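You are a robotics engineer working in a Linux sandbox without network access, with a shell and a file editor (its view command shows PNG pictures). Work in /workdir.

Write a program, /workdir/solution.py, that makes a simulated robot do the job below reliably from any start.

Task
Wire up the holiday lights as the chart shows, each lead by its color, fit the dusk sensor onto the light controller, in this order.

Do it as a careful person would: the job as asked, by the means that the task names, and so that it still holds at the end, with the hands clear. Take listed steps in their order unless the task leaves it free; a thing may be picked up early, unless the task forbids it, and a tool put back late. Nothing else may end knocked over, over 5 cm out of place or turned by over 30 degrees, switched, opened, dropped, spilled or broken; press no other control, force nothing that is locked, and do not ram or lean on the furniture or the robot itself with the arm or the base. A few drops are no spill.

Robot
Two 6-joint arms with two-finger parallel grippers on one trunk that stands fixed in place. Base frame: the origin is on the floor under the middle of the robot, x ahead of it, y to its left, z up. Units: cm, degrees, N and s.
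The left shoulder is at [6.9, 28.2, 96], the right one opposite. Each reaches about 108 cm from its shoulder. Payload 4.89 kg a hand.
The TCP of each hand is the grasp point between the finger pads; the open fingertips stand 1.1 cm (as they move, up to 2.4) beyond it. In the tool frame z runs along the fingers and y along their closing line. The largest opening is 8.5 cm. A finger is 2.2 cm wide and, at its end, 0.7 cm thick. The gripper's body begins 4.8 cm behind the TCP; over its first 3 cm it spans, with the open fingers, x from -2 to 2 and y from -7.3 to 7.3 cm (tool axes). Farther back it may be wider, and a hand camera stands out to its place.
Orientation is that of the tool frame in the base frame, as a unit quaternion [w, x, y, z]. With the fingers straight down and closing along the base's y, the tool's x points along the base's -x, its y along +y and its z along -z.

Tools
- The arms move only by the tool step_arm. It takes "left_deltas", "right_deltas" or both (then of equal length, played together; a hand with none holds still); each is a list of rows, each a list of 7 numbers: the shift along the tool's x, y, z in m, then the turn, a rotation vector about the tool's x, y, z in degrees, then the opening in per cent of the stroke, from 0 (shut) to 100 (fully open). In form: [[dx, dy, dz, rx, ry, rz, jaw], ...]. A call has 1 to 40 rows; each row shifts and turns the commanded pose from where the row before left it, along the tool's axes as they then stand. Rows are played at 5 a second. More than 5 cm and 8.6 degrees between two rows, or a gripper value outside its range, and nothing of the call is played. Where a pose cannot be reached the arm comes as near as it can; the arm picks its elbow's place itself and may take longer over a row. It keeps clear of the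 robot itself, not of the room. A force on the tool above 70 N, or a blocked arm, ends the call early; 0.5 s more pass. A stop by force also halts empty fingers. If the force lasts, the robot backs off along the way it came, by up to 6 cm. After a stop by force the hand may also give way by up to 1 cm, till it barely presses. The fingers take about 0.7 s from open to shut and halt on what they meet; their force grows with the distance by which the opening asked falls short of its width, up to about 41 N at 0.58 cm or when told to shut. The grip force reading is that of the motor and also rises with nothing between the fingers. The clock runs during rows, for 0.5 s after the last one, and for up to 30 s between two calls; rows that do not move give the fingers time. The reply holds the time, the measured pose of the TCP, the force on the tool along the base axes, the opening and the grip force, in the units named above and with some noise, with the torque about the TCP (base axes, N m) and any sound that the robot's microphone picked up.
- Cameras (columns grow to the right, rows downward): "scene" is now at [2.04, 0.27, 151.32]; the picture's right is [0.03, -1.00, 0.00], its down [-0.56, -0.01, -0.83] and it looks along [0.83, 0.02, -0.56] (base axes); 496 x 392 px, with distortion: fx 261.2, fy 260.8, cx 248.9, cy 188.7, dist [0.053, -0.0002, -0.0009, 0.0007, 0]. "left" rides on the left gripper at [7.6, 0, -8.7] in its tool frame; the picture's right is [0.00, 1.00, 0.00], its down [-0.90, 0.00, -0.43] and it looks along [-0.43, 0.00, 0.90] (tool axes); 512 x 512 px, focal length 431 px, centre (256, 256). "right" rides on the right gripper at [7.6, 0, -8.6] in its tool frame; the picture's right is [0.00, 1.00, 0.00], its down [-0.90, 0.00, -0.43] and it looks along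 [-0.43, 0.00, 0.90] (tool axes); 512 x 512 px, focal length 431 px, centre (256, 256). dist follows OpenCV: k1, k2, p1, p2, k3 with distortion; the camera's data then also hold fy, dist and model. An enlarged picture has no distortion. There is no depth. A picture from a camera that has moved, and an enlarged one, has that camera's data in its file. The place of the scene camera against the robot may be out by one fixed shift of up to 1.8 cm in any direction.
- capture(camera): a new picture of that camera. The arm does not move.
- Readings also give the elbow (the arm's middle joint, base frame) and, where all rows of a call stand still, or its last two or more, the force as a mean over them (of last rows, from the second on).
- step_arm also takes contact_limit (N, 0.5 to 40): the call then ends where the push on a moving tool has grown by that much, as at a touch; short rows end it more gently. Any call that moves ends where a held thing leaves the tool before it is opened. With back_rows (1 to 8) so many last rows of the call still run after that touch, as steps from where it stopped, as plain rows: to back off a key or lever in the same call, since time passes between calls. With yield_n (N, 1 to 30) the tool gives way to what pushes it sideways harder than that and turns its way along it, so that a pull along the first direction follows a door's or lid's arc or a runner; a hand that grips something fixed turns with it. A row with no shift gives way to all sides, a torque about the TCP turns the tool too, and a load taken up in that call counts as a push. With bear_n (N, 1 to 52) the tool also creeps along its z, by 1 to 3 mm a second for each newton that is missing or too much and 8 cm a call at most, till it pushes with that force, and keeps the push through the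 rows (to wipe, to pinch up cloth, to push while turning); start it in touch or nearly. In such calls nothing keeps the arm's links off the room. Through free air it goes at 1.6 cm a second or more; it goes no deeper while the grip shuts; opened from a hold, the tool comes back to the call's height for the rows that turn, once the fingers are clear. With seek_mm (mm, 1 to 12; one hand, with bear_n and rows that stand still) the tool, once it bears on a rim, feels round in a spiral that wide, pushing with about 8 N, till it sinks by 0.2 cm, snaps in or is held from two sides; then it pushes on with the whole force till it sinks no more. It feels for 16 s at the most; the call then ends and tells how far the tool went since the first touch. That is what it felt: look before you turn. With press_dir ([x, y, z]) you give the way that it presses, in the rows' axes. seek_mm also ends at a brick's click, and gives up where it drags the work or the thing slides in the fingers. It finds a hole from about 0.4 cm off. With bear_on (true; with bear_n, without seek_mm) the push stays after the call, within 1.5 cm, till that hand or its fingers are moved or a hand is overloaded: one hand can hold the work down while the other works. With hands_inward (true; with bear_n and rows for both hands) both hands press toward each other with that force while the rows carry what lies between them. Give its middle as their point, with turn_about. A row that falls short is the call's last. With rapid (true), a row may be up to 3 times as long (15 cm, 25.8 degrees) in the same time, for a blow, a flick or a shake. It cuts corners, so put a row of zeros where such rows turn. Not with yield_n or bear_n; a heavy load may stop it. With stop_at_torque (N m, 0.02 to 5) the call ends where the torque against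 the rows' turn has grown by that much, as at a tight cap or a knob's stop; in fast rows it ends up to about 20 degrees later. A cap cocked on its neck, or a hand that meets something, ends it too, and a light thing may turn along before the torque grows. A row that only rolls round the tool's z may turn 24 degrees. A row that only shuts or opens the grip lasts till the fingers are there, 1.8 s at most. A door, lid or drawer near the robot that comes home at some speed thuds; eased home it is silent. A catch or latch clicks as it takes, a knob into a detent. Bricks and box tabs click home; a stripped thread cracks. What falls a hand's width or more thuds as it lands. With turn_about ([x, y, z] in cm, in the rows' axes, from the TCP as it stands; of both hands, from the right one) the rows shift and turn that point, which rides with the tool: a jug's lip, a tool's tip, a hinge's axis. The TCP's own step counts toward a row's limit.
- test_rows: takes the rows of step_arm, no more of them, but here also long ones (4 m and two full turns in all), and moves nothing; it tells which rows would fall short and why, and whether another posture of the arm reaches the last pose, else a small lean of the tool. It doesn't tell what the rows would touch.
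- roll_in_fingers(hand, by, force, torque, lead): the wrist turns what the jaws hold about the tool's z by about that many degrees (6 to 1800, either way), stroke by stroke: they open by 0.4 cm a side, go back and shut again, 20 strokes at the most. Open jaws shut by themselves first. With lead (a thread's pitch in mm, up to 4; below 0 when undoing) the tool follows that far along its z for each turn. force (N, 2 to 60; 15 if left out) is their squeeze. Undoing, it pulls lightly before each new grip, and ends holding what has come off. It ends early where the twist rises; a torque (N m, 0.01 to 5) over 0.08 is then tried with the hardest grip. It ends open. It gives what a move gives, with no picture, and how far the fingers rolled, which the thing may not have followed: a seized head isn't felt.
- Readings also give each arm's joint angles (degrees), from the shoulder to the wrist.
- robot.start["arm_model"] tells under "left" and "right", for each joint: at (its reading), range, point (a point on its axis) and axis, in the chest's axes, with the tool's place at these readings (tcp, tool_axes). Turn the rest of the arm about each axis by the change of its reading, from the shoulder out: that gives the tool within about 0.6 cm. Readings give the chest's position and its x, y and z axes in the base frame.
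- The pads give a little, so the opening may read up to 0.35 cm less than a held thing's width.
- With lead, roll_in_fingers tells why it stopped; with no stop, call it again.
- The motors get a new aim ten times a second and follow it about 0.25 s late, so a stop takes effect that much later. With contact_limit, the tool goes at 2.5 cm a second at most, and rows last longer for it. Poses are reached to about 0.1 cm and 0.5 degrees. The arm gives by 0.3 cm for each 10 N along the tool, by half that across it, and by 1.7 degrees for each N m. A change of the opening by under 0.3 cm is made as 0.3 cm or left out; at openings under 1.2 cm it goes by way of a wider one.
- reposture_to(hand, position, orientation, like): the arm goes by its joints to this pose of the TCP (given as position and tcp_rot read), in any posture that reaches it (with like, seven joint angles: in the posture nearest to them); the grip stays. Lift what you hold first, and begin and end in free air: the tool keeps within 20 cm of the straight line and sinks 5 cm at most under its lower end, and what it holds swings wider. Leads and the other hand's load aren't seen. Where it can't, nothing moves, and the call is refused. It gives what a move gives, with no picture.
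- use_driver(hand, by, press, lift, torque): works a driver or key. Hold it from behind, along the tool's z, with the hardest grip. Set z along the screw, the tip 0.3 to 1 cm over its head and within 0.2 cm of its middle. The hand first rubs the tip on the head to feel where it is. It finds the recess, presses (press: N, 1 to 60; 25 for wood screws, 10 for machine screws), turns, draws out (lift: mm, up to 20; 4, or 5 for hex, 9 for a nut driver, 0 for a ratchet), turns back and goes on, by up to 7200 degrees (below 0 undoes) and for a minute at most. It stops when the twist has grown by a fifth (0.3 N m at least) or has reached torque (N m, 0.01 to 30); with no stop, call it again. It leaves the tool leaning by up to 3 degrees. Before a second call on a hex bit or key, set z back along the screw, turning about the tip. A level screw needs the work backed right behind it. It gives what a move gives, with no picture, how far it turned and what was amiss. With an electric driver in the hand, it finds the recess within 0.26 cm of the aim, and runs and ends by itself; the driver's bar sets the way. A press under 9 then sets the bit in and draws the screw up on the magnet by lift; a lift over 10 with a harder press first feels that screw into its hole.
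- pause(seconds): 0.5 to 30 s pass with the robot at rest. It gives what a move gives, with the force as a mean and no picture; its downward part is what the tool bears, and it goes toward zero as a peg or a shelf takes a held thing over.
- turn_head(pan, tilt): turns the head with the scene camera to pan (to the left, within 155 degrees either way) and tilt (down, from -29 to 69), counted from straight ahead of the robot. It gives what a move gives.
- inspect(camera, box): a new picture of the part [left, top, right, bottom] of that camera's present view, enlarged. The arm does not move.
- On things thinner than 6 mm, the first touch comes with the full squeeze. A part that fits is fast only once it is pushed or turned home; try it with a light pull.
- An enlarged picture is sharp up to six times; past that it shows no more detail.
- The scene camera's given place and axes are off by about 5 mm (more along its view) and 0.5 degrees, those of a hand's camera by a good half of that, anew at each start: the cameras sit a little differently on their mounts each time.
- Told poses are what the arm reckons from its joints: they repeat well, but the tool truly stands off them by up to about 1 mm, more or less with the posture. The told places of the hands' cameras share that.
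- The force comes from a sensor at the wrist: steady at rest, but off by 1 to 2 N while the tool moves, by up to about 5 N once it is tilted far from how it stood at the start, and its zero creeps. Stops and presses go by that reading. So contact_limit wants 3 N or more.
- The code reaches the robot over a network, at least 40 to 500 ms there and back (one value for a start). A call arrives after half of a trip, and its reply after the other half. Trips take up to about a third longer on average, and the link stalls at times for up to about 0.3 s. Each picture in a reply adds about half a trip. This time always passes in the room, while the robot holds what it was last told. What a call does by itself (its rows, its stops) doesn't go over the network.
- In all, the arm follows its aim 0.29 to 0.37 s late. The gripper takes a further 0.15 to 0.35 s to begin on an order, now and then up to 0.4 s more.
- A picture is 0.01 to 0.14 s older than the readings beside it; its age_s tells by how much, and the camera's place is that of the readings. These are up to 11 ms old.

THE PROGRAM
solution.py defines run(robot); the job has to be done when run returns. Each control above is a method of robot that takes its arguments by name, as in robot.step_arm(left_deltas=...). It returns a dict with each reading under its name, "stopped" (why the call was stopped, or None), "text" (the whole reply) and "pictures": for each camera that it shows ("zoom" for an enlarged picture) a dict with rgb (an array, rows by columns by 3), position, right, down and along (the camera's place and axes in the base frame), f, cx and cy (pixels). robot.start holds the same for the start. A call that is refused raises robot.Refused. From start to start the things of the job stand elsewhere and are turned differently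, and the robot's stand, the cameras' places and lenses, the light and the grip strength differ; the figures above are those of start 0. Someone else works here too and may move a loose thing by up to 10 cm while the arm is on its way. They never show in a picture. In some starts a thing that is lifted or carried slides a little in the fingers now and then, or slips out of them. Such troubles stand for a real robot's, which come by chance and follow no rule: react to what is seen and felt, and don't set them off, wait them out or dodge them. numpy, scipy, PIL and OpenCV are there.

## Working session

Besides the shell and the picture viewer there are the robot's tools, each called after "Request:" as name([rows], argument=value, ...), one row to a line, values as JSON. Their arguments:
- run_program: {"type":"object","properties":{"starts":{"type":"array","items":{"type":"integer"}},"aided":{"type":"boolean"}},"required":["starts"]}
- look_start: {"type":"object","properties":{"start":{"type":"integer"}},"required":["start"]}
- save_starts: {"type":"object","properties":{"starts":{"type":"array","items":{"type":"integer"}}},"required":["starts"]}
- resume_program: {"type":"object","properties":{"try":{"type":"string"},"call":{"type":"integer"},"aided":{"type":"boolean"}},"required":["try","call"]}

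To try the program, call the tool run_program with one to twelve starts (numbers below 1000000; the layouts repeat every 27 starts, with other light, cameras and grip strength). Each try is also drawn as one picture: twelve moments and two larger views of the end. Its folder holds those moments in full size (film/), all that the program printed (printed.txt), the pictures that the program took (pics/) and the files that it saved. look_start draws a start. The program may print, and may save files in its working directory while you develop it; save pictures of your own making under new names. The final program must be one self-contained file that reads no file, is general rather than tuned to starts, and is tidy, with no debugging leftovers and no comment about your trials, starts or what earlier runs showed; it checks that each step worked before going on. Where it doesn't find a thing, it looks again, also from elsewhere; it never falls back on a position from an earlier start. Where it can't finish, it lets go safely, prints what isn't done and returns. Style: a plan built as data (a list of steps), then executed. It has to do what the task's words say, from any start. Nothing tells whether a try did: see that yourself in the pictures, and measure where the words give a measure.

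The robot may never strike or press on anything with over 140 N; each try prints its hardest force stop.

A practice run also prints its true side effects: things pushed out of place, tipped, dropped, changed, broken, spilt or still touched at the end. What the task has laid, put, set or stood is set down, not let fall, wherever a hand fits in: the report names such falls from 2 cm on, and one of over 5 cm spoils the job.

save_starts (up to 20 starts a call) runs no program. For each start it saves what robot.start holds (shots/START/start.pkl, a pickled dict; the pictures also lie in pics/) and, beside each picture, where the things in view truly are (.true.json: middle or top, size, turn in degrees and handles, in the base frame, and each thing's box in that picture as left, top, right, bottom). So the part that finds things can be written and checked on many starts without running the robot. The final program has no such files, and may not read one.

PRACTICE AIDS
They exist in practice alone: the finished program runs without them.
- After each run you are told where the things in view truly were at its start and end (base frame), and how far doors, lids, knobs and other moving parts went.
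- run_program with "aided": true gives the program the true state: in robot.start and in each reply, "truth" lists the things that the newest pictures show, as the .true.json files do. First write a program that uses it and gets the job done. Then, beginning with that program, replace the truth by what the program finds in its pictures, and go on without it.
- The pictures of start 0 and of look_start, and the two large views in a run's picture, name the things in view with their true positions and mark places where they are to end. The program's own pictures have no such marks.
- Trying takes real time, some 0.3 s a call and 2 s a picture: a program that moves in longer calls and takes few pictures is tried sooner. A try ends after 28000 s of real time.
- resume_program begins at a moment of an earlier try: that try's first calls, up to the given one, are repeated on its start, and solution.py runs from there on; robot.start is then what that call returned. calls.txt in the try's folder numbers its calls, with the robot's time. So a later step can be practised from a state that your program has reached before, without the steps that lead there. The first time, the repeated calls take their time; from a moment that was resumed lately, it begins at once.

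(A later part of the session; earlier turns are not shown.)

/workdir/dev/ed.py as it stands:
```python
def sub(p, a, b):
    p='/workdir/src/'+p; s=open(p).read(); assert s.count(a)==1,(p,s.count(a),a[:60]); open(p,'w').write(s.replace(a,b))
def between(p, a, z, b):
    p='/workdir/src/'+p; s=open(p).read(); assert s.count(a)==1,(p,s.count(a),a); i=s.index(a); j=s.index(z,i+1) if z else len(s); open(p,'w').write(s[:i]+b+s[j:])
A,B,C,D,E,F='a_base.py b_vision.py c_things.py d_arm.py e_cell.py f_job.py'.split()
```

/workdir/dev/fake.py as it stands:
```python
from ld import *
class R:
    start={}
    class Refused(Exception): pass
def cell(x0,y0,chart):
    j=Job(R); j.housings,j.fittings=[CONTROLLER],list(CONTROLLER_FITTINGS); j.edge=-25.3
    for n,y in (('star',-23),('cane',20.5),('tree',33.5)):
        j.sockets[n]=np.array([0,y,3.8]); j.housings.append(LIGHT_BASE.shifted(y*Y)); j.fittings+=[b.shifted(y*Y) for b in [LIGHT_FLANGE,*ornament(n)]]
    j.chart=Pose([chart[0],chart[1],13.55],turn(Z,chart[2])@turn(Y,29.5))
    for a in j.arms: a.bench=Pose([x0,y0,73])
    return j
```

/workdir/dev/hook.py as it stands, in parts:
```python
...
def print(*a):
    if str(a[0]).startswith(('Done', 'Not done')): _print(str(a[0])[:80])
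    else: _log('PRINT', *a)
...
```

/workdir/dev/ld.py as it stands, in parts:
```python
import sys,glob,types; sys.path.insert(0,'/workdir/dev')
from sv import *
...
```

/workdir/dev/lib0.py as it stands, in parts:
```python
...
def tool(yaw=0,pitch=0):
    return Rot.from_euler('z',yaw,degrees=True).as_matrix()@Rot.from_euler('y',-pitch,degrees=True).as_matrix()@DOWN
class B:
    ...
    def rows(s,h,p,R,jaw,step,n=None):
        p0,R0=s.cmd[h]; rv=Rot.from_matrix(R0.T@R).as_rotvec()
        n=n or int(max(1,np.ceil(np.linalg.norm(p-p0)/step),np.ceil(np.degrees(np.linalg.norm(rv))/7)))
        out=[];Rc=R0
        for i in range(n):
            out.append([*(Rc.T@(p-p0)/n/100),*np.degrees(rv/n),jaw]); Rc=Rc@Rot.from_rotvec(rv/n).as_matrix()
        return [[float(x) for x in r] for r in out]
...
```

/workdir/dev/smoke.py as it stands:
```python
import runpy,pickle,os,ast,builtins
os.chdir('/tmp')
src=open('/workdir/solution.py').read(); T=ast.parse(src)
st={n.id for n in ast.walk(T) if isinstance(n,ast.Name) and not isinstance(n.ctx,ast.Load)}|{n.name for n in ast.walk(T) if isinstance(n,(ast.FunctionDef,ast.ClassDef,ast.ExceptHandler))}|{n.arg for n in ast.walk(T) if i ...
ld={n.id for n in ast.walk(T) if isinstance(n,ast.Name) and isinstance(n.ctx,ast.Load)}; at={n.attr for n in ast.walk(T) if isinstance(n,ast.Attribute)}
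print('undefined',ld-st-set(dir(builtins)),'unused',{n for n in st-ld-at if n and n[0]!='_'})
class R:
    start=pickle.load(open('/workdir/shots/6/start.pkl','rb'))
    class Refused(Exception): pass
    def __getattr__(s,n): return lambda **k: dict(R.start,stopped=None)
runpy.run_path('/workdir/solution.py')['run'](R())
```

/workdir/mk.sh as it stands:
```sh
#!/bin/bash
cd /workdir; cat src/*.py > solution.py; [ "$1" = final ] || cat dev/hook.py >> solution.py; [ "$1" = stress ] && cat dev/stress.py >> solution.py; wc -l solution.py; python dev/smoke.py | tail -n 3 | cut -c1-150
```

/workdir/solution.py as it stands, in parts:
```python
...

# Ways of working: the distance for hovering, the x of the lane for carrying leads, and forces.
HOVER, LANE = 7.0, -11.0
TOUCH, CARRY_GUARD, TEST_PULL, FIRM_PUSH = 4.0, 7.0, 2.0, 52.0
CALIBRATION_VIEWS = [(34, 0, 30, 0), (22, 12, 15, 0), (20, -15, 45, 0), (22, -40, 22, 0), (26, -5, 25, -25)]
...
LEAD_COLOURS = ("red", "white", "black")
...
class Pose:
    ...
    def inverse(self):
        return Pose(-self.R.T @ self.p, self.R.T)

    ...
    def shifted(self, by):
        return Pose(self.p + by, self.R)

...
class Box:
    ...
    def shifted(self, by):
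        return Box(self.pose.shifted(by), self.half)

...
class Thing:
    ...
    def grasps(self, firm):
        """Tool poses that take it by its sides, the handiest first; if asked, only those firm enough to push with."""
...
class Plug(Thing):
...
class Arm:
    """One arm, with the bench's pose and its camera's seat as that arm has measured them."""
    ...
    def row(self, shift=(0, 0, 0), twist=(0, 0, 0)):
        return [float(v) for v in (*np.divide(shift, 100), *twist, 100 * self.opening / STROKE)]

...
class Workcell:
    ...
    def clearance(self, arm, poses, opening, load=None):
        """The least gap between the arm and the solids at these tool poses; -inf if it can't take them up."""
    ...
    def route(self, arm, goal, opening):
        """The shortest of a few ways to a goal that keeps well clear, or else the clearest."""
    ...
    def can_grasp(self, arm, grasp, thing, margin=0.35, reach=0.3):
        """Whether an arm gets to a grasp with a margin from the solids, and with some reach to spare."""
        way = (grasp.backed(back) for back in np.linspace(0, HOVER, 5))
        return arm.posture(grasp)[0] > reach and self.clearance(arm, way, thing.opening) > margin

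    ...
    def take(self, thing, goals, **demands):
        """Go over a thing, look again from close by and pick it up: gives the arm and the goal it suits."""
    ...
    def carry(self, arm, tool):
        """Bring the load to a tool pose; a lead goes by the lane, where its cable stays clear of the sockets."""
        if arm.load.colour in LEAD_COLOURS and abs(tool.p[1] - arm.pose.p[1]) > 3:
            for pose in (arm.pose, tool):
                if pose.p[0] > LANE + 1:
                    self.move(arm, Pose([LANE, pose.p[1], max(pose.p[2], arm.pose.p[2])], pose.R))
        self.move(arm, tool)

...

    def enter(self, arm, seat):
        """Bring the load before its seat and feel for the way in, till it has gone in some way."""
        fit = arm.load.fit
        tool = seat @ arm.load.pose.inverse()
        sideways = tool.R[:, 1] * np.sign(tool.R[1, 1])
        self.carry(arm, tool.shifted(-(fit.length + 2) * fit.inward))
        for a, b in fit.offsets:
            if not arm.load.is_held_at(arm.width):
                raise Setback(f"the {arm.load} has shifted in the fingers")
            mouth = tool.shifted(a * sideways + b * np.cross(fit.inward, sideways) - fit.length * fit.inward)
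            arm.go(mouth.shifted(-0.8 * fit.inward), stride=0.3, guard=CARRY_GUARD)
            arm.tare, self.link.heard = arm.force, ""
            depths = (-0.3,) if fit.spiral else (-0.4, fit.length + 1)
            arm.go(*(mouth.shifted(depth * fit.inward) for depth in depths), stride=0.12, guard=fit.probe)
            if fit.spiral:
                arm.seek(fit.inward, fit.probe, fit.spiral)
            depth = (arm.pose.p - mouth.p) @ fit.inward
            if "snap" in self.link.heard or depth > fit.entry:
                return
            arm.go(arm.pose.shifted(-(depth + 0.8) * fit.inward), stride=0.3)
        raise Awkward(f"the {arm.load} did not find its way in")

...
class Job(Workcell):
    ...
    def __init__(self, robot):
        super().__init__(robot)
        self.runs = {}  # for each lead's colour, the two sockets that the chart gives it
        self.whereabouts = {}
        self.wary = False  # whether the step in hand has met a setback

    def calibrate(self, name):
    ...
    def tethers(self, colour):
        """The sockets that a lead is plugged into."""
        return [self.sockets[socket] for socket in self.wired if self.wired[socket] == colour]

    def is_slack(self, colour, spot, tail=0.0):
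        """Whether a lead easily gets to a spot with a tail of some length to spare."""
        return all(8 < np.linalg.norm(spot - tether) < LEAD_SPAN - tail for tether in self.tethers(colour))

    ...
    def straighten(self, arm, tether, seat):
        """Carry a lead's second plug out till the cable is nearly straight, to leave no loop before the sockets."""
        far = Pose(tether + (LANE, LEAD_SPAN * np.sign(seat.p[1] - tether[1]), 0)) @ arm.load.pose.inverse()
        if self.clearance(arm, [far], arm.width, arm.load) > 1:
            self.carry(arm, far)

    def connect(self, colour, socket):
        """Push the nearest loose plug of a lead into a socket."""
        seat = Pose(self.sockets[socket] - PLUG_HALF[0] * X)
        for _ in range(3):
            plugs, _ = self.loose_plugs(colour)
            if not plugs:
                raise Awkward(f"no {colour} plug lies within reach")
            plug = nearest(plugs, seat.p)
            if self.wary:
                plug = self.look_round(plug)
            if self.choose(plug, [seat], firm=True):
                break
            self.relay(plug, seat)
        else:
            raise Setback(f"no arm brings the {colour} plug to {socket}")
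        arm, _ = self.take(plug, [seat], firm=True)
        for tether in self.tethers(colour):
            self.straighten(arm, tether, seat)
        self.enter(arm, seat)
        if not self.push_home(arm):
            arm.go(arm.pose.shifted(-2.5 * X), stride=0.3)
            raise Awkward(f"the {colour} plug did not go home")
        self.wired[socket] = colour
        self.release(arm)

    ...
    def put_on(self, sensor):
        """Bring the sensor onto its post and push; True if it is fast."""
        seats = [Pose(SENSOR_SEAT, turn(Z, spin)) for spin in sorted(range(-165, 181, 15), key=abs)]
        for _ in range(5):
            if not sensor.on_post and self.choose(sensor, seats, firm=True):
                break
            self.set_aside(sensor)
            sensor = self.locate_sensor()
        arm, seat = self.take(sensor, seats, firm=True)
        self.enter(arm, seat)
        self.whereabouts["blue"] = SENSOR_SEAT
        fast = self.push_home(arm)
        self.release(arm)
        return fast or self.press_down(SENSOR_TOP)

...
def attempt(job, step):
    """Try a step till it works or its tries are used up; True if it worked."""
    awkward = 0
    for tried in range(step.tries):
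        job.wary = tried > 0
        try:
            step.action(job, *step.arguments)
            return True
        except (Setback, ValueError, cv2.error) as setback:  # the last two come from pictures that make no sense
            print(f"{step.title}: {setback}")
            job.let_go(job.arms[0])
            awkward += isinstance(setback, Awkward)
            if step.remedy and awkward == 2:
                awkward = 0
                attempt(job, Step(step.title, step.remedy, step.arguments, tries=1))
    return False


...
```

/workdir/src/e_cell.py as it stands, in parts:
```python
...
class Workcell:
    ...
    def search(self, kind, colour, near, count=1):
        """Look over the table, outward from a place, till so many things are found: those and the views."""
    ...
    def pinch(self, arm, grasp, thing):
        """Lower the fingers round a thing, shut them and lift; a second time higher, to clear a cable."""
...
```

View /workdir/pics/ends_040.png

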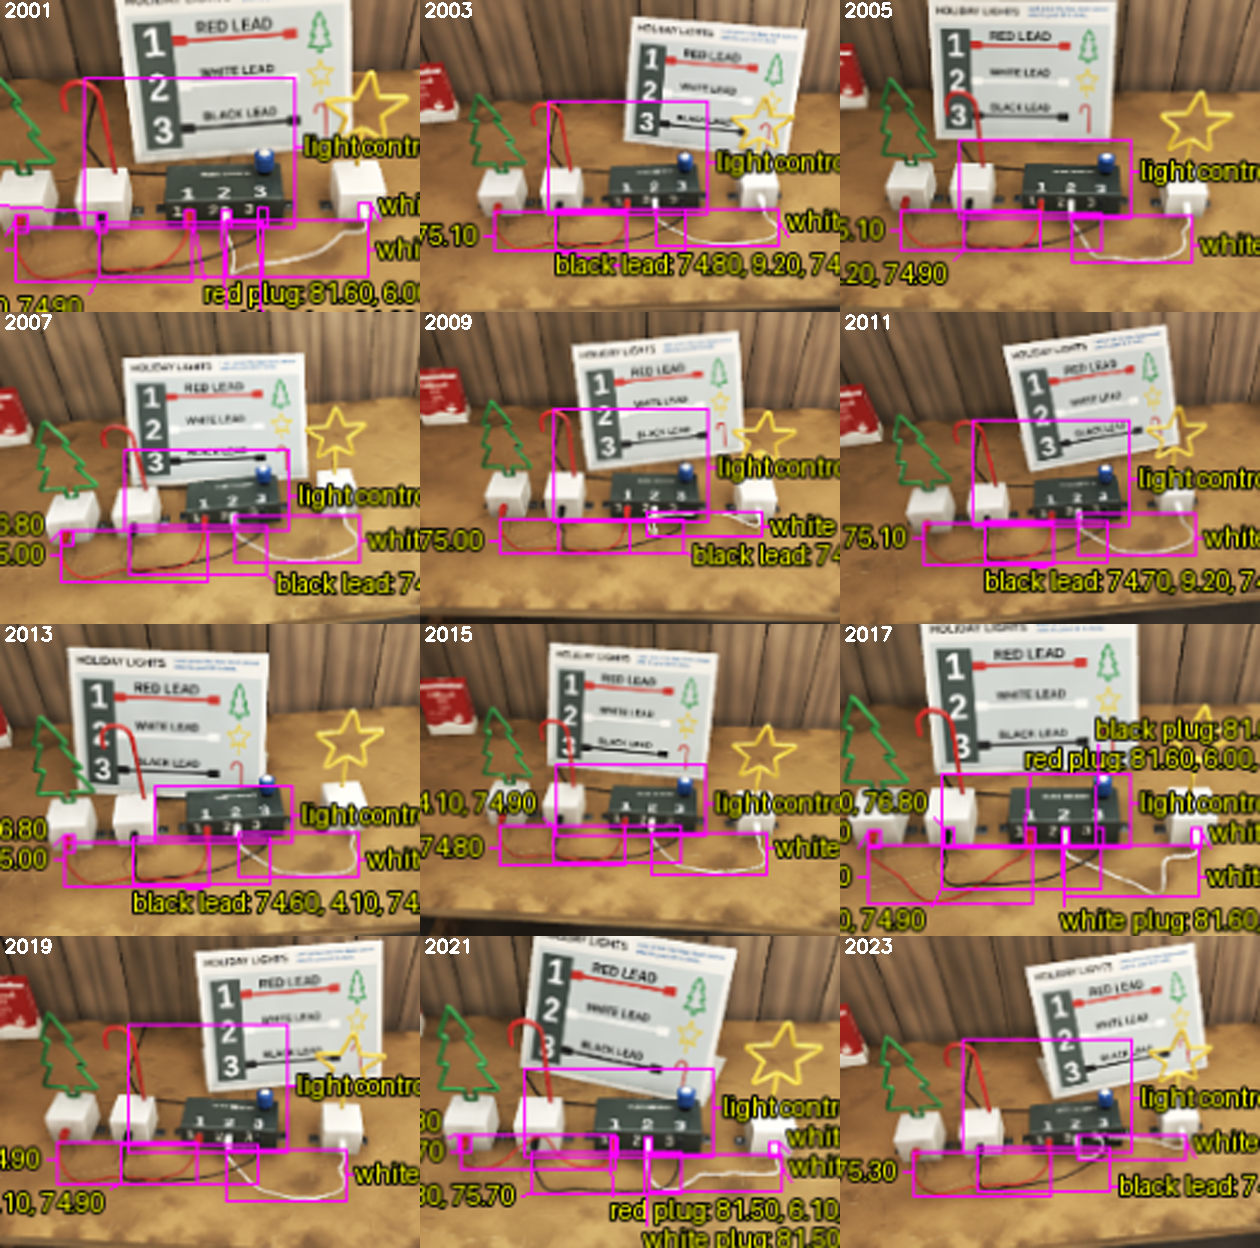

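View /workdir/pics/finals_040.png

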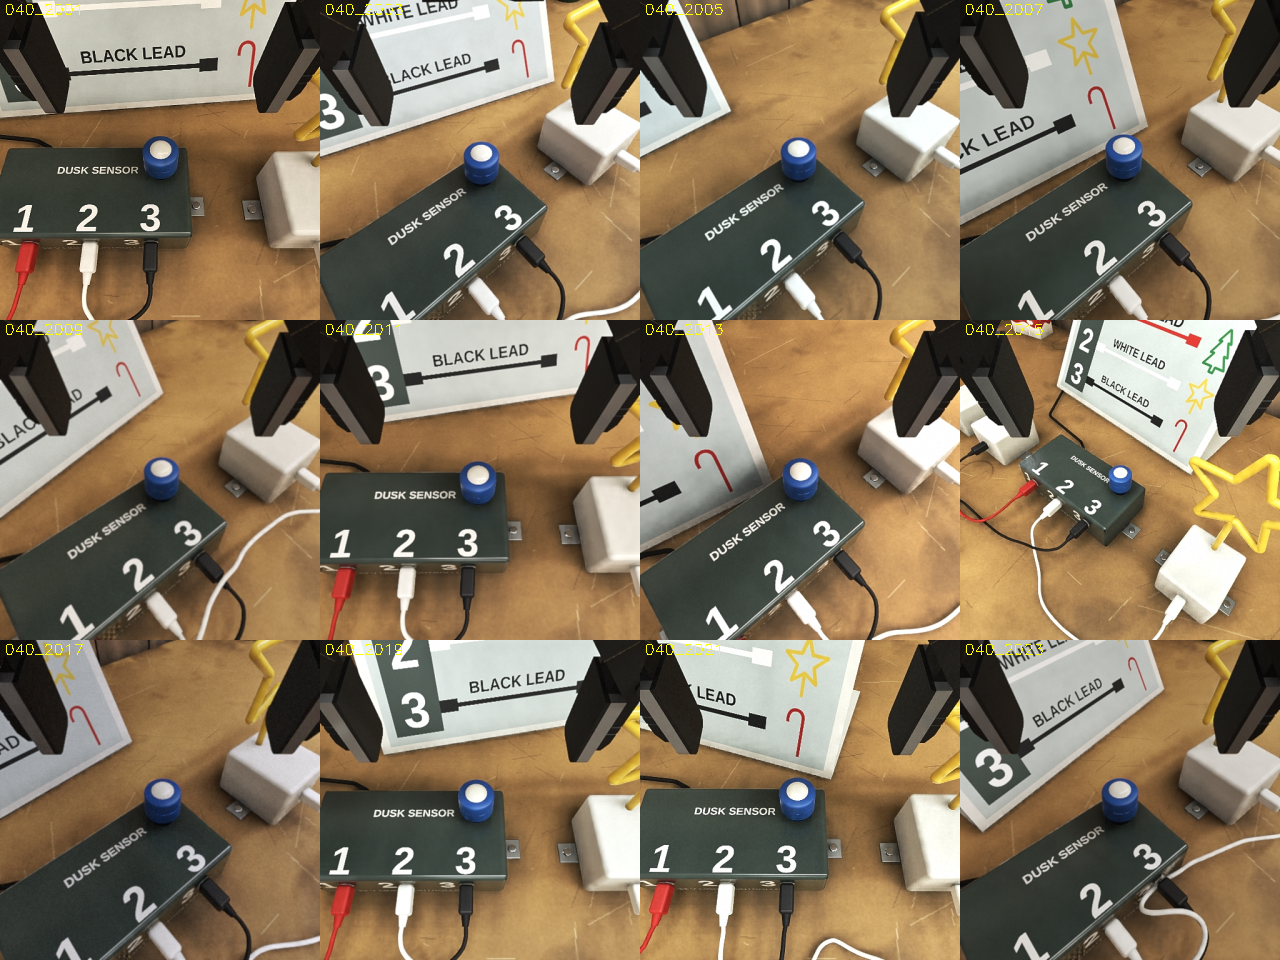

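```bash
cd /workdir; cat > /tmp/t21.py <<'E'
import sys,glob,json,cv2,numpy as np
fs=sorted(glob.glob('/workdir/runs/040_start2023/pics/*.png'),key=lambda s:int(s.split('/')[-1].split('_')[0]))
ims=[]
for f in fs:
    if 'scene' in f: continue
    d=json.load(open(f[:-3]+'json'))
    q=np.array([80,-6,76.8])-d['position']; z=q@d['along']; u,v=d['cx']+d['f']*(q@d['right'])/z,d['cy']+d['f']*(q@d['down'])/z
    if 40<u<470 and 30<v<400:
        k=250/(18*d['f']/z); A=np.array([[-k,0,125+k*u],[0,-k,125+k*v]])
        c=cv2.warpAffine(cv2.imread(f),A,(250,250),flags=cv2.INTER_CUBIC); cv2.putText(c,f.split('/')[-1][:-4],(4,14),0,.5,(0,255,255),1); ims.append(c)
print(len(ims)); ims=ims[-10:]
while len(ims)%5: ims.append(ims[0]*0)
cv2.imwrite('/workdir/pics/pinch.png',np.vstack([np.hstack(ims[k:k+5]) for k in range(0,len(ims),5)]))
E
python /tmp/t21.py
```

```text
22
```

View /workdir/pics/pinch.png

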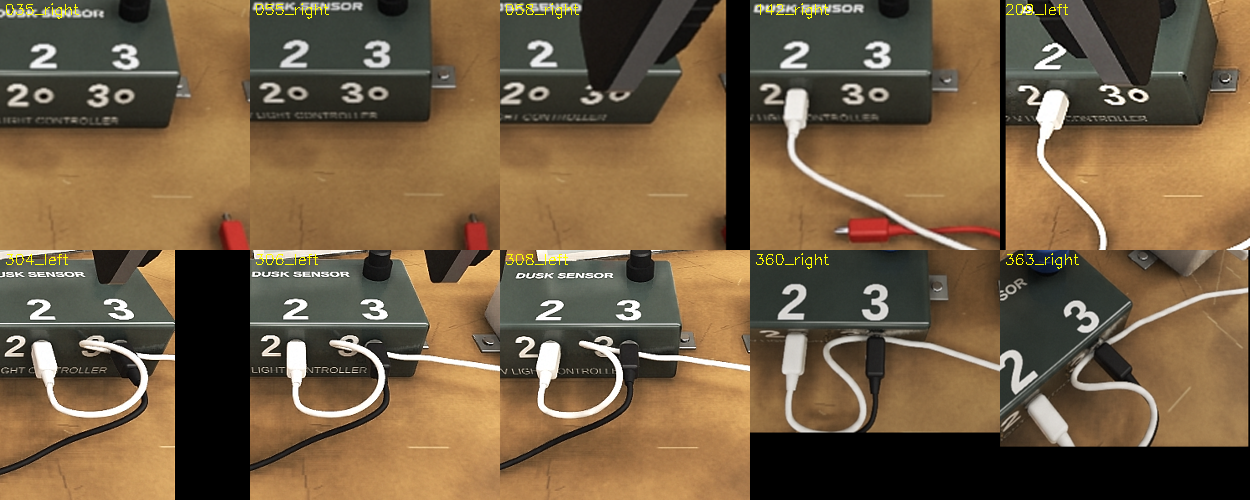

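```bash
cd /workdir; cat runs/03[2-9]*/log.txt | grep '    \. ' | sed -E 's/.* w [0-9.]+ //; s/STOP.*//; s/.*heard//' | sort | uniq -c | sort -rn | head -8; python - <<'E'
import glob,re,numpy as np,collections
D=collections.defaultdict(list)
for f in sorted(glob.glob('/workdir/runs/03[2-9]*/log.txt')):
    step=None; rows=[]
    for l in open(f):
        if 'STEP' in l: step=l.split('STEP ')[1].rsplit(' cpu',1)[0]
        m=re.search(r'\. [lr] \d+ \[(.*?)\].*F \[(.*?)\] w \S+ (.*)',l)
        if m: rows.append((float(m[1].split()[0]),float(m[2].split()[0]),'snap' in m[3]))
        if 'push_home True' in l and step.startswith('plug'):
            k=max(i for i,r in enumerate(rows) if r[2]); D[step].append((rows[k][1],rows[-1][0]-rows[k][0],rows[-1][1],rows[-1][0])); rows=[]
np.set_printoptions(precision=2,suppress=True,linewidth=200)
for s,v in D.items():
    v=np.array(v); print(s[9:],len(v),'Fsnap',np.percentile(v[:,0],[0,50,100]),'back',np.percentile(v[:,1],[0,50,100]),'Fpull',np.percentile(v[:,2],[50,100]),'x',np.percentile(v[:,3],[0,50,100]))
E
```

```text
  14730  
    358 snap 
     15 thud 
      1 thud, thud 
white lead into output 2 57 Fsnap [-18.6  -1.6   7.7] back [-0.05 -0.02  0.01] Fpull [2.6 7.7] x [-2.4  -2.17 -2.03]
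white lead into star 57 Fsnap [-44.7  -1.8   7.9] back [-0.06 -0.02  0.  ] Fpull [2.7 7.9] x [-3.16 -2.19 -1.96]
red lead into output 1 51 Fsnap [-19.   -1.6   7. ] back [-0.05 -0.02  0.  ] Fpull [2.6 7. ] x [-2.49 -2.24 -2.09]
red lead into tree 51 Fsnap [-19.4  -1.9   0.4] back [-0.05 -0.02  0.  ] Fpull [2.5 6.2] x [-2.39 -2.22 -1.95]
black lead into output 3 50 Fsnap [-18.7  -1.7   6.9] back [-0.05 -0.02  0.01] Fpull [2.65 6.9 ] x [-2.32 -2.21 -2.09]
black lead into cane 50 Fsnap [-21.8  -1.8   6.8] back [-0.32 -0.02  0.  ] Fpull [2.9 6.8] x [-2.7  -2.47 -1.99]
```

```bash
cd /workdir; python - <<'E'
import glob,re
for f in sorted(glob.glob('/workdir/runs/03[2-9]*/log.txt')):
    step=None; rows=[]
    for l in open(f):
        if 'STEP' in l: step=l.split('STEP ')[1].rsplit(' cpu',1)[0]
        m=re.search(r'\. [lr] \d+ \[(.*?)\].*F \[(.*?)\] w \S+ (.*)',l)
        if m: rows.append((float(m[1].split()[0]),float(m[2].split()[0]),'snap' in m[3],re.sub(' +',' ',l)[:95].strip()))
        if 'push_home True' in l and step.startswith('plug'):
            k=max(i for i,r in enumerate(rows) if r[2])
            if rows[-1][0]-rows[k][0]<-0.08:
                print(f[14:-8],step,'tare',rows[k-2][1],rows[k-1][1],'|',' '.join(f"{r[0]}:{r[1]}" for r in rows[k:])); last=rows[k-3:k+1]
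            rows=[]
for r in last: print(r[3])
E
grep -l ' pop' runs/*/log.txt runs/*/printed.txt 2>/dev/null | head -5
```

```text
035_start1130 plug the black lead into cane tare -11.6 -19.9 | -2.17:-21.8 -2.18:-15.4 -2.2:-6.0 -2.29:-2.2 -2.32:-0.1 -2.38:1.4 -2.39:1.4 -2.49:3.7
[878] . l 26 [-2.39 20.48 5.73] hd0 tilt14 F [-0.8 0.7 0.5] w 1.39 STOP stopped in row 22 (left
[880] . l 2 [-2.39 20.48 5.74] hd0 tilt14 F [-11.6 2.2 1. ] w 1.39
[882] . l 2 [-2.34 20.47 5.77] hd0 tilt13 F [-19.9 1.1 1.9] w 1.39
[883] . l 2 [-2.17 20.47 5.76] hd0 tilt13 F [-21.8 0.8 1.5] w 1.39 snap
runs/012_start1/log.txt
runs/012_start6/log.txt
runs/014_start2/log.txt
runs/006_start0/printed.txt
```

```bash
cd /workdir; cp -r src bak/src_040; cd dev; cat > /tmp/e1.py <<'E'
from ed import *
sub(E,'''    def enter(self, arm, seat):
        """Bring the load before its seat and feel for the way in, till it has gone in some way."""
''','''    def bring_before(self, arm, seat, over_cables=False):
        """Carry the load before its seat; over cables it comes down from above, so as to push none ahead of it."""
        fit = arm.load.fit
        mouth = (seat @ arm.load.pose.inverse()).shifted(-fit.length * fit.inward)
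        low = mouth.shifted(-fit.inward)
        high = low.shifted(HURDLE * Z)
        way = [Pose([LANE, *high.p[1:]], high.R), high, low]
        if not (over_cables and self.clearance(arm, way, arm.width, arm.load) > 0.5):
            way = [mouth.shifted(-2 * fit.inward)]
        for pose in way:
            self.carry(arm, pose)

    def enter(self, arm, seat):
        """Feel for the load's way into its seat, till it has gone in some way."""
''')
sub(E,'''        self.carry(arm, tool.shifted(-(fit.length + 2) * fit.inward))
''','')
sub(A,'''# Ways of working: the distance for hovering, the x of the lane for carrying leads, and forces.
HOVER, LANE = 7.0, -11.0
''','''# Ways of working: the distance for hovering, the rise over cables, the x of the lane for carrying leads, and forces.
HOVER, HURDLE, LANE = 7.0, 4.5, -11.0
''')
sub(F,'''            self.straighten(arm, tether, seat)
        self.enter(arm, seat)
''','''            self.straighten(arm, tether, seat)
        self.bring_before(arm, seat, over_cables=self.is_crossed(socket) and self.setbacks % 3 < 2)
        self.enter(arm, seat)
''')
sub(F,'''        arm, seat = self.take(sensor, seats, firm=True)
''','''        arm, seat = self.take(sensor, seats, firm=True)
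        self.bring_before(arm, seat)
''')
sub(F,'''        self.wary = False  # whether the step in hand has met a setback
''','''        self.setbacks = 0  # how many the step in hand has met; later tries go about it differently
''')
sub(F,'            if self.wary:\n','            if self.setbacks:\n')
sub(F,'        job.wary = tried > 0\n','        job.setbacks = tried\n')
sub(F,'''    def is_slack(self, colour, spot, tail=0.0):
''','''    def is_crossed(self, socket):
        """Whether a lead that is wired already runs past a socket."""
        y = self.sockets[socket][1]
        return any(a[1] < y < b[1] for colour in self.runs for a, b in itertools.permutations(self.tethers(colour), 2))

    def is_slack(self, colour, spot, tail=0.0):
''')
E
PYTHONPATH=. python /tmp/e1.py; cd ..; grep -n wary src/*.py; ./mk.sh final | head -1; python dev/smoke.py | head -1; awk 'length>120' solution.py | wc -l; cat > /tmp/t22.py <<'E'
import sys; sys.path.insert(0,'/workdir/dev')
from fake import *
import collections
for x0,y0 in ((83,0),(88,5),(83,-20),(83,10)):
    j=cell(x0,y0,(28,-5,0)); j.wired={'output 2':'white','star':'white','output 1':'red','tree':'red'}; j.runs=dict.fromkeys(LEAD_COLOURS); out=[]
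    for sock in ('output 3','cane'):
        seat=Pose(j.sockets[sock]-1.4*X); p=Plug('black',seat); assert j.is_crossed(sock)
        for a in j.arms:
            for g in p.grasps(True):
                if j.can_grasp(a,g,p,reach=2):
                    a.load=replace(p,pose=g.inverse()@seat); Arm.width=property(lambda s:1.39); cur=[Pose([LANE,g.p[1]-10,7],g.R)]; Arm.pose=property(lambda s:cur[0]); n=[]
                    def mv(arm,goal,opening=None): n.append(len(j.route(arm,goal,1.39))); cur[0]=goal
                    j.move=mv; j.bring_before(a,seat,True); out.append(sock[0]+''.join(map(str,n)))
    print(x0,y0,dict(collections.Counter(out)))
E
python /tmp/t22.py
```

```text
1636 solution.py
undefined set() unused set()
0
83 0 {'o111': 13, 'c111': 6}
88 5 {'o111': 12, 'c111': 4}
83 -20 {'o111': 4, 'c111': 10}
83 10 {'o111': 13, 'c111': 4}
```

Request:
run_program(starts=[2024,2025,2026,2028,2033,2036,2039,2042,2047,2048,2050,2077])

```text
start 2024: the program ran to its end; ended at 797 s after 322 calls; force stops 0; side effects: none; picture: runs/041_start2024/film.png
truly, at the start (base frame, cm): red lead middle [66.8, 7.5, 73.3]; red plug middle [73.2, 19.8, 73.7], turned -74.0 degrees; white lead middle [60.9, 33.8, 73.2]; white plug middle [63.6, 47.3, 73.7], turned -58.0 degrees; white plug middle [74.3, 30.4, 73.7], turned -58.0 degrees; black lead middle [63.7, -12.4, 73.3]; black plug middle [76.6, -7.4, 73.7], turned -115.0 degrees; black plug middle [68.1, -25.5, 73.7], turned -115.0 degrees; light controller middle [88.0, 10.0, 77.2], turned -90.0 degrees
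truly, at the end (base frame, cm): red lead middle [73.9, 29.4, 74.4]; white lead middle [76.9, -4.9, 74.6]; white plug middle [81.5, -13.1, 76.8], turned -89.0 degrees; white plug middle [81.6, 9.9, 76.8], turned -89.0 degrees; black lead middle [74.9, 19.3, 75.2]; black plug middle [81.6, 4.0, 76.8], turned -91.0 degrees; light controller middle [88.0, 10.0, 77.2], turned -90.0 degrees
Done.

start 2025: the program ran to its end; ended at 782 s after 335 calls; force stops 0; side effects: none; picture: runs/041_start2025/film.png
truly, at the start (base frame, cm): red lead middle [67.4, 3.4, 73.3]; red plug middle [76.8, 13.5, 73.7], turned -89.0 degrees; red plug middle [77.0, -6.5, 73.7], turned -89.0 degrees; white lead middle [73.5, 40.0, 73.3]; white plug middle [85.8, 46.3, 73.7], turned -109.0 degrees; white plug middle [79.2, 27.4, 73.7], turned -109.0 degrees; black lead middle [72.3, -26.7, 73.3]; black plug middle [75.7, -13.3, 73.7], turned -60.0 degrees; black plug middle [85.6, -30.7, 73.7], turned -60.0 degrees; light controller middle [93.0, 5.0, 77.2], turned -90.0 degrees; dusk sensor middle [86.8, -42.4, 74.4], turned 66.0 degrees
truly, at the end (base frame, cm): red lead middle [78.9, 24.5, 74.6]; white lead middle [77.8, -7.5, 75.0]; white plug middle [86.5, -18.0, 76.9], turned -90.0 degrees; white plug middle [86.6, 5.0, 76.8], turned -89.0 degrees; black lead middle [79.9, 14.3, 75.3]; black plug middle [86.5, -0.9, 76.8], turned -92.0 degrees; light controller middle [93.0, 5.0, 77.2], turned -90.0 degrees
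Done.

start 2026: the program ran to its end; ended at 753 s after 304 calls; force stops 0; side effects: none; picture: runs/041_start2026/film.png
truly, at the start (base frame, cm): red lead middle [66.7, -1.2, 73.3]; red plug middle [74.3, 10.3, 73.7], turned -80.0 degrees; red plug middle [77.9, -9.3, 73.7], turned -80.0 degrees; white lead middle [61.3, 28.2, 73.3]; white plug middle [69.6, 39.2, 73.7], turned -84.0 degrees; white plug middle [71.9, 19.3, 73.7], turned -84.0 degrees; black lead middle [64.7, -25.9, 73.3]; black plug middle [76.9, -19.4, 73.7], turned -108.0 degrees; black plug middle [70.6, -38.4, 73.7], turned -108.0 degrees; light controller middle [88.0, 0.0, 77.2], turned -90.0 degrees; dusk sensor middle [77.9, -3.3, 74.4], turned 76.0 degrees
truly, at the end (base frame, cm): red lead middle [73.9, 19.4, 74.5]; white lead middle [74.1, -14.0, 74.8]; white plug middle [81.6, -23.0, 76.8], turned -90.0 degrees; black lead middle [75.0, 9.3, 75.3]; black plug middle [81.6, -6.0, 76.8], turned -91.0 degrees; light controller middle [88.0, 0.0, 77.2], turned -90.0 degrees
Done.

start 2028: the program ran to its end; ended at 770 s after 283 calls; force stops 0; side effects: none; picture: runs/041_start2028/film.png
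truly, at the start (base frame, cm): red lead middle [63.2, -1.3, 73.3]; red plug middle [73.7, 6.1, 73.7], turned -97.0 degrees; red plug middle [71.2, -13.8, 73.7], turned -97.0 degrees; white lead middle [65.1, 27.1, 73.3]; white plug middle [77.6, 33.1, 73.7], turned -111.0 degrees; white plug middle [70.5, 14.3, 73.7], turned -111.0 degrees; black lead middle [57.6, -26.0, 72.7]; black plug middle [62.8, -13.2, 73.7], turned -69.0 degrees; black plug middle [70.1, -31.9, 73.7], turned -69.0 degrees; light controller middle [88.0, 0.0, 77.2], turned -90.0 degrees; dusk sensor middle [77.6, -23.9, 74.4], turned 126.0 degrees
truly, at the end (base frame, cm): red lead middle [73.8, 20.1, 74.4]; white lead middle [73.4, -9.7, 76.5]; white plug middle [81.6, -23.0, 76.8], turned -91.0 degrees; black lead middle [74.7, 9.3, 75.2]; black plug middle [81.5, -6.0, 76.7], turned -92.0 degrees; light controller middle [88.0, 0.0, 77.2], turned -90.0 degrees
Done.

start 2033: the program ran to its end; ended at 923 s after 319 calls; force stops 0; side effects: none; picture: runs/041_start2033/film.png
truly, at the start (base frame, cm): red lead middle [69.1, 6.3, 73.3]; red plug middle [81.3, 12.8, 73.7], turned -108.0 degrees; red plug middle [75.0, -6.2, 73.7], turned -108.0 degrees; white lead middle [68.4, 27.9, 73.3]; white plug middle [74.1, 40.5, 73.7], turned -71.0 degrees; white plug middle [80.7, 21.6, 73.7], turned -71.0 degrees; black lead middle [79.0, -21.6, 73.3]; black plug middle [86.4, -10.0, 73.7], turned -79.0 degrees; black plug middle [90.3, -29.6, 73.7], turned -79.0 degrees; light controller middle [93.0, 5.0, 77.2], turned -90.0 degrees; dusk sensor middle [83.3, -17.4, 74.4], turned 81.0 degrees
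truly, at the end (base frame, cm): red lead middle [78.9, 24.4, 74.5]; white lead middle [77.9, -7.5, 74.9]; white plug middle [86.5, -18.0, 76.8], turned -90.0 degrees; white plug middle [86.6, 4.9, 76.8], turned -90.0 degrees; black lead middle [79.7, 14.2, 75.3]; black plug middle [86.6, -1.0, 76.8], turned -91.0 degrees; light controller middle [93.0, 5.0, 77.2], turned -90.0 degrees
Done.

start 2036: the program ran to its end; ended at 709 s after 287 calls; force stops 0; side effects: none; picture: runs/041_start2036/film.png
truly, at the start (base frame, cm): red lead middle [65.0, 3.0, 73.3]; red plug middle [77.1, 9.7, 73.7], turned -107.0 degrees; red plug middle [71.1, -9.4, 73.7], turned -107.0 degrees; white lead middle [67.0, 32.9, 73.3]; white plug middle [78.7, 40.4, 73.7], turned -104.0 degrees; white plug middle [74.0, 20.9, 73.7], turned -104.0 degrees; black lead middle [66.7, -20.2, 73.3]; black plug middle [78.6, -11.2, 73.7], turned -103.0 degrees; black plug middle [74.2, -30.7, 73.7], turned -103.0 degrees; light controller middle [88.0, 0.0, 77.2], turned -90.0 degrees
truly, at the end (base frame, cm): red lead middle [73.9, 19.5, 74.5]; white lead middle [73.4, -9.5, 76.7]; white plug middle [81.5, -23.0, 76.8], turned -91.0 degrees; black lead middle [74.6, 8.9, 75.3]; black plug middle [81.5, -6.0, 76.8], turned -92.0 degrees; light controller middle [88.0, 0.0, 77.2], turned -90.0 degrees
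Done.

start 2039: the program ran to its end; ended at 681 s after 285 calls; force stops 0; side effects: none; picture: runs/041_start2039/film.png
truly, at the start (base frame, cm): red lead middle [63.9, -7.6, 73.3]; red plug middle [77.2, -3.8, 73.7], turned -120.0 degrees; red plug middle [67.1, -21.1, 73.7], turned -120.0 degrees; white lead middle [60.8, 18.5, 73.2]; white plug middle [71.6, 27.2, 73.7], turned -97.0 degrees; white plug middle [69.0, 7.3, 73.7], turned -97.0 degrees; black lead middle [62.3, -38.4, 73.3]; black plug middle [70.6, -27.4, 73.7], turned -83.0 degrees; black plug middle [72.9, -47.3, 73.7], turned -83.0 degrees; light controller middle [88.0, -10.0, 77.2], turned -90.0 degrees
truly, at the end (base frame, cm): red lead middle [73.9, 9.5, 74.5]; red plug middle [81.6, 23.5, 76.8], turned -89.0 degrees; white lead middle [73.1, -23.1, 75.2]; white plug middle [81.5, -33.0, 76.9], turned -90.0 degrees; black lead middle [75.0, -0.7, 75.3]; light controller middle [88.0, -10.0, 77.2], turned -90.0 degrees
Done.

start 2042: the program ran to its end; ended at 775 s after 301 calls; force stops 0; side effects: none; picture: runs/041_start2042/film.png
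truly, at the start (base frame, cm): red lead middle [73.8, 4.8, 73.3]; red plug middle [84.0, 14.1, 73.7], turned -94.0 degrees; red plug middle [82.7, -5.8, 73.7], turned -94.0 degrees; white lead middle [68.0, 34.1, 73.3]; white plug middle [80.3, 40.5, 73.7], turned -109.0 degrees; white plug middle [73.9, 21.6, 73.7], turned -109.0 degrees; black lead middle [75.4, -31.2, 73.3]; black plug middle [79.6, -18.0, 73.7], turned -64.0 degrees; black plug middle [88.3, -36.0, 73.7], turned -64.0 degrees; light controller middle [93.0, 5.0, 77.2], turned -90.0 degrees
truly, at the end (base frame, cm): red lead middle [78.9, 24.5, 74.5]; white lead middle [78.4, -8.4, 75.0]; white plug middle [86.6, -18.0, 76.8], turned -90.0 degrees; white plug middle [86.6, 4.9, 76.8], turned -89.0 degrees; black lead middle [79.8, 14.3, 75.3]; black plug middle [86.6, -1.0, 76.8], turned -91.0 degrees; light controller middle [93.0, 5.0, 77.2], turned -90.0 degrees
Done.

start 2047: the program ran to its end; ended at 906 s after 366 calls; force stops 0; side effects: none; picture: runs/041_start2047/film.png
truly, at the start (base frame, cm): red lead middle [64.3, 10.0, 73.4]; red plug middle [67.4, 23.5, 73.7], turned -60.0 degrees; red plug middle [77.4, 6.3, 73.7], turned -59.0 degrees; white lead middle [64.9, 32.7, 73.7]; white plug middle [75.0, 42.3, 73.7], turned -93.0 degrees; white plug middle [73.8, 22.3, 73.7], turned -93.0 degrees; black lead middle [66.3, -8.6, 73.4]; black plug middle [77.5, -1.0, 73.8], turned -104.0 degrees; black plug middle [73.6, -20.2, 73.7], turned -101.0 degrees; light controller middle [88.0, 10.0, 77.2], turned -90.0 degrees
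truly, at the end (base frame, cm): red lead middle [73.4, 30.8, 75.2]; red plug middle [81.6, 16.0, 76.8], turned -91.0 degrees; red plug middle [81.5, 43.5, 76.7], turned 90.0 degrees; white lead middle [73.8, -3.5, 74.7]; white plug middle [81.4, -13.0, 76.8], turned -90.0 degrees; white plug middle [81.6, 10.0, 76.8], turned -90.0 degrees; black lead middle [73.3, 17.1, 75.4]; black plug middle [81.6, 30.5, 76.8], turned -90.0 degrees; black plug middle [81.6, 4.0, 76.8], turned -91.0 degrees; light controller middle [88.0, 10.0, 77.2], turned -90.0 degrees
Done.

start 2048: the program ran to its end; ended at 1481 s after 575 calls; force stops 0; side effects: none; picture: runs/041_start2048/film.png
truly, at the start (base frame, cm): red lead middle [63.5, 9.1, 73.3]; red plug middle [76.9, 12.4, 73.7], turned -123.0 degrees; red plug middle [66.1, -4.4, 73.7], turned -123.0 degrees; white lead middle [58.0, 17.3, 73.1]; white plug middle [68.6, 26.2, 73.7], turned -96.0 degrees; white plug middle [66.4, 6.3, 73.7], turned -97.0 degrees; black lead middle [60.4, -12.0, 73.2]; black plug middle [73.5, -7.3, 73.7], turned -117.0 degrees; black plug middle [64.5, -25.2, 73.7], turned -117.0 degrees; light controller middle [88.0, 0.0, 77.2], turned -90.0 degrees; dusk sensor middle [82.1, -31.7, 74.4], turned 127.0 degrees
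truly, at the end (base frame, cm): red lead middle [75.9, 19.5, 76.1]; red plug middle [81.5, 6.0, 76.7], turned 89.0 degrees; red plug middle [81.5, 33.4, 76.9], turned -7.0 degrees; white lead middle [74.2, -10.8, 75.5]; white plug middle [81.6, -0.1, 76.8], turned -89.0 degrees; white plug middle [81.5, -23.0, 76.9], turned -90.0 degrees; black lead middle [73.4, 6.4, 76.3]; black plug middle [81.6, -6.0, 76.8], turned 90.0 degrees; black plug middle [81.6, 20.5, 76.8], turned 90.0 degrees; light controller middle [88.0, 0.0, 77.2], turned -90.0 degrees
uncover the white plug for output 2: the left arm was stopped on its way
plug the white lead into output 2: the white plug did not go home
Done.

start 2050: the program ran to its end; ended at 917 s after 307 calls; force stops 0; side effects: none; picture: runs/041_start2050/film.png
truly, at the start (base frame, cm): red lead middle [62.1, -3.5, 73.3]; red plug middle [71.1, 7.1, 73.7], turned -87.0 degrees; red plug middle [72.2, -12.9, 73.7], turned -87.0 degrees; white lead middle [67.4, 14.9, 73.3]; white plug middle [75.6, 26.0, 73.7], turned -83.0 degrees; white plug middle [78.2, 6.1, 73.7], turned -83.0 degrees; black lead middle [72.6, -32.9, 73.3]; black plug middle [78.4, -20.3, 73.7], turned -71.0 degrees; black plug middle [84.9, -39.2, 73.7], turned -71.0 degrees; light controller middle [88.0, 0.0, 77.2], turned -90.0 degrees; dusk sensor middle [91.7, -35.4, 74.4], turned -122.0 degrees
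truly, at the end (base frame, cm): red lead middle [73.9, 19.5, 74.5]; red plug middle [81.6, 33.5, 76.8], turned -90.0 degrees; red plug middle [81.6, 6.0, 76.8], turned -90.0 degrees; white lead middle [74.4, -8.3, 76.3]; white plug middle [81.5, -22.9, 76.8], turned -92.0 degrees; white plug middle [81.6, 0.0, 76.8], turned -91.0 degrees; black lead middle [75.0, 9.3, 75.2]; black plug middle [81.6, -6.0, 76.8], turned -91.0 degrees; black plug middle [81.6, 20.5, 76.8], turned -90.0 degrees; light controller middle [88.0, 0.0, 77.2], turned -90.0 degrees
Done.

start 2077: the program ran to its end; ended at 775 s after 294 calls; force stops 0; side effects: none; picture: runs/041_start2077/film.png
truly, at the start (base frame, cm): red lead middle [62.1, -3.5, 73.3]; red plug middle [71.1, 7.0, 73.7], turned -87.0 degrees; white lead middle [67.4, 14.8, 73.3]; white plug middle [75.6, 26.0, 73.7], turned -83.0 degrees; white plug middle [78.2, 6.1, 73.7], turned -83.0 degrees; black lead middle [72.6, -32.9, 73.3]; black plug middle [78.3, -20.3, 73.7], turned -71.0 degrees; black plug middle [84.9, -39.3, 73.7], turned -71.0 degrees; light controller middle [88.0, 0.0, 77.2], turned -90.0 degrees; dusk sensor middle [91.7, -35.4, 74.4], turned -122.0 degrees
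truly, at the end (base frame, cm): red lead middle [73.5, 19.7, 74.4]; red plug middle [81.6, 33.5, 76.7], turned -90.0 degrees; white lead middle [75.7, -14.0, 74.9]; white plug middle [81.5, -23.0, 76.8], turned -90.0 degrees; black lead middle [75.1, 9.4, 75.0]; black plug middle [81.5, -6.0, 76.7], turned -92.0 degrees; light controller middle [88.0, 0.0, 77.2], turned -90.0 degrees
Done.
```

```bash
cd /workdir; cmp solution.py runs/041_start2048/solution.py && echo same; cp -r src bak/src_041; cat > dev/sockets.py <<'E'
import sys,glob,json,cv2,numpy as np
B={2024:(83,10),2025:(88,5),2033:(88,5),2039:(83,-10),2042:(88,5),2047:(83,10)}
rows=[]; S=104
for d0 in sorted(glob.glob('/workdir/runs/041*')):
    n=int(d0[-4:]); x0,y0=B.get(n,(83,0))
    fs=sorted(glob.glob(d0+'/pics/*.png'),key=lambda s:-int(s.split('/')[-1].split('_')[0])); row=[]
    for P in [(x0-1,y0+y,76.8) for y in (33.5,20.5,6,0,-6,-23)]+[(x0+7,y0-7,81.4)]:
        best=None
        for f in fs:
            if 'scene' in f: continue
            d=json.load(open(f[:-3]+'json')); q=np.array(P)-d['position']; z=q@d['along']
            u,v=d['cx']+d['f']*(q@d['right'])/z,d['cy']+d['f']*(q@d['down'])/z
            if abs(u-256)<40 and abs(v-256)<40 and z>20:
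                k=S/(8*d['f']/z); best=cv2.warpAffine(cv2.imread(f),np.array([[-k,0,S/2+k*u],[0,-k,S/2+k*v]]),(S,S),flags=cv2.INTER_CUBIC); break
        row.append(best if best is not None else np.zeros((S,S,3),np.uint8))
    r=np.hstack(row); cv2.putText(r,str(n),(2,12),0,.45,(255,0,0),1); rows.append(r)
cv2.imwrite('/workdir/pics/sockets_041.png',np.hstack([np.vstack(rows[:6]),np.zeros((6*S,8,3),np.uint8),np.vstack(rows[6:])]))
E
python dev/sockets.py; ls runs/041_start2048/pics | wc -l; grep -c 'INJECT\|pickle\|open(\|truth' solution.py
```

```text
same
266
0
```

View /workdir/pics/sockets_041.png

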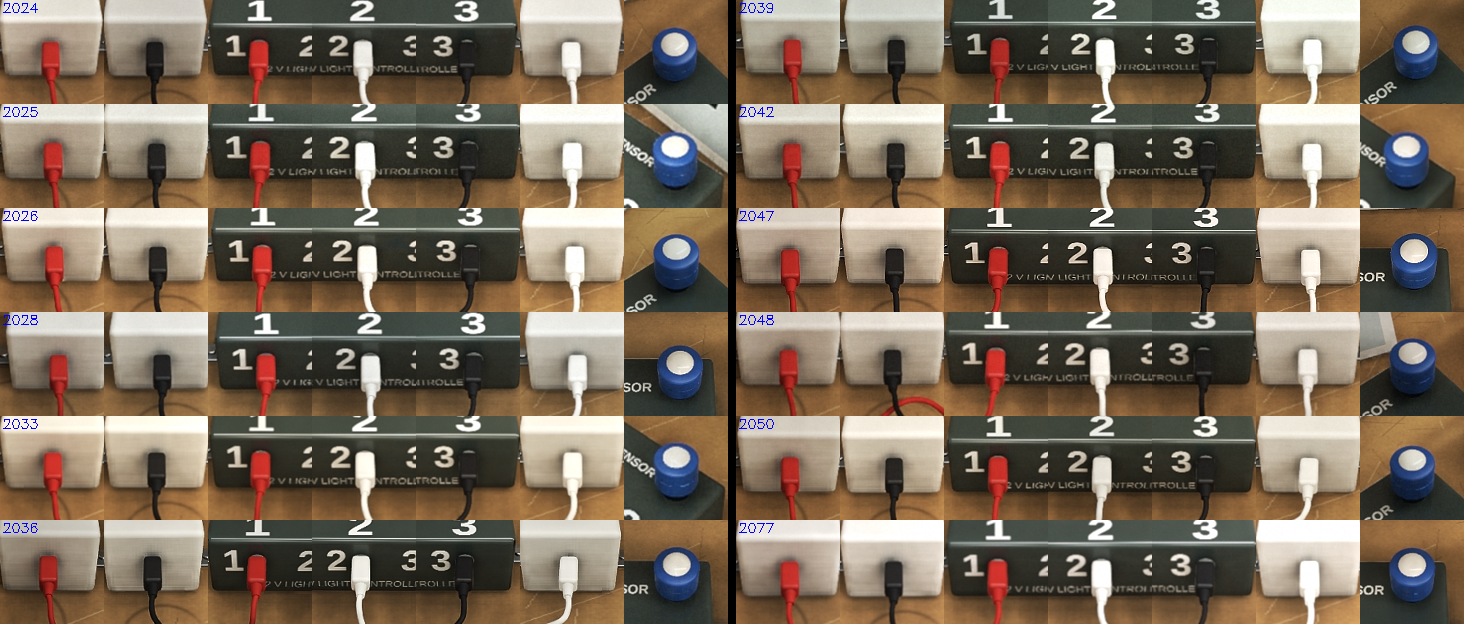

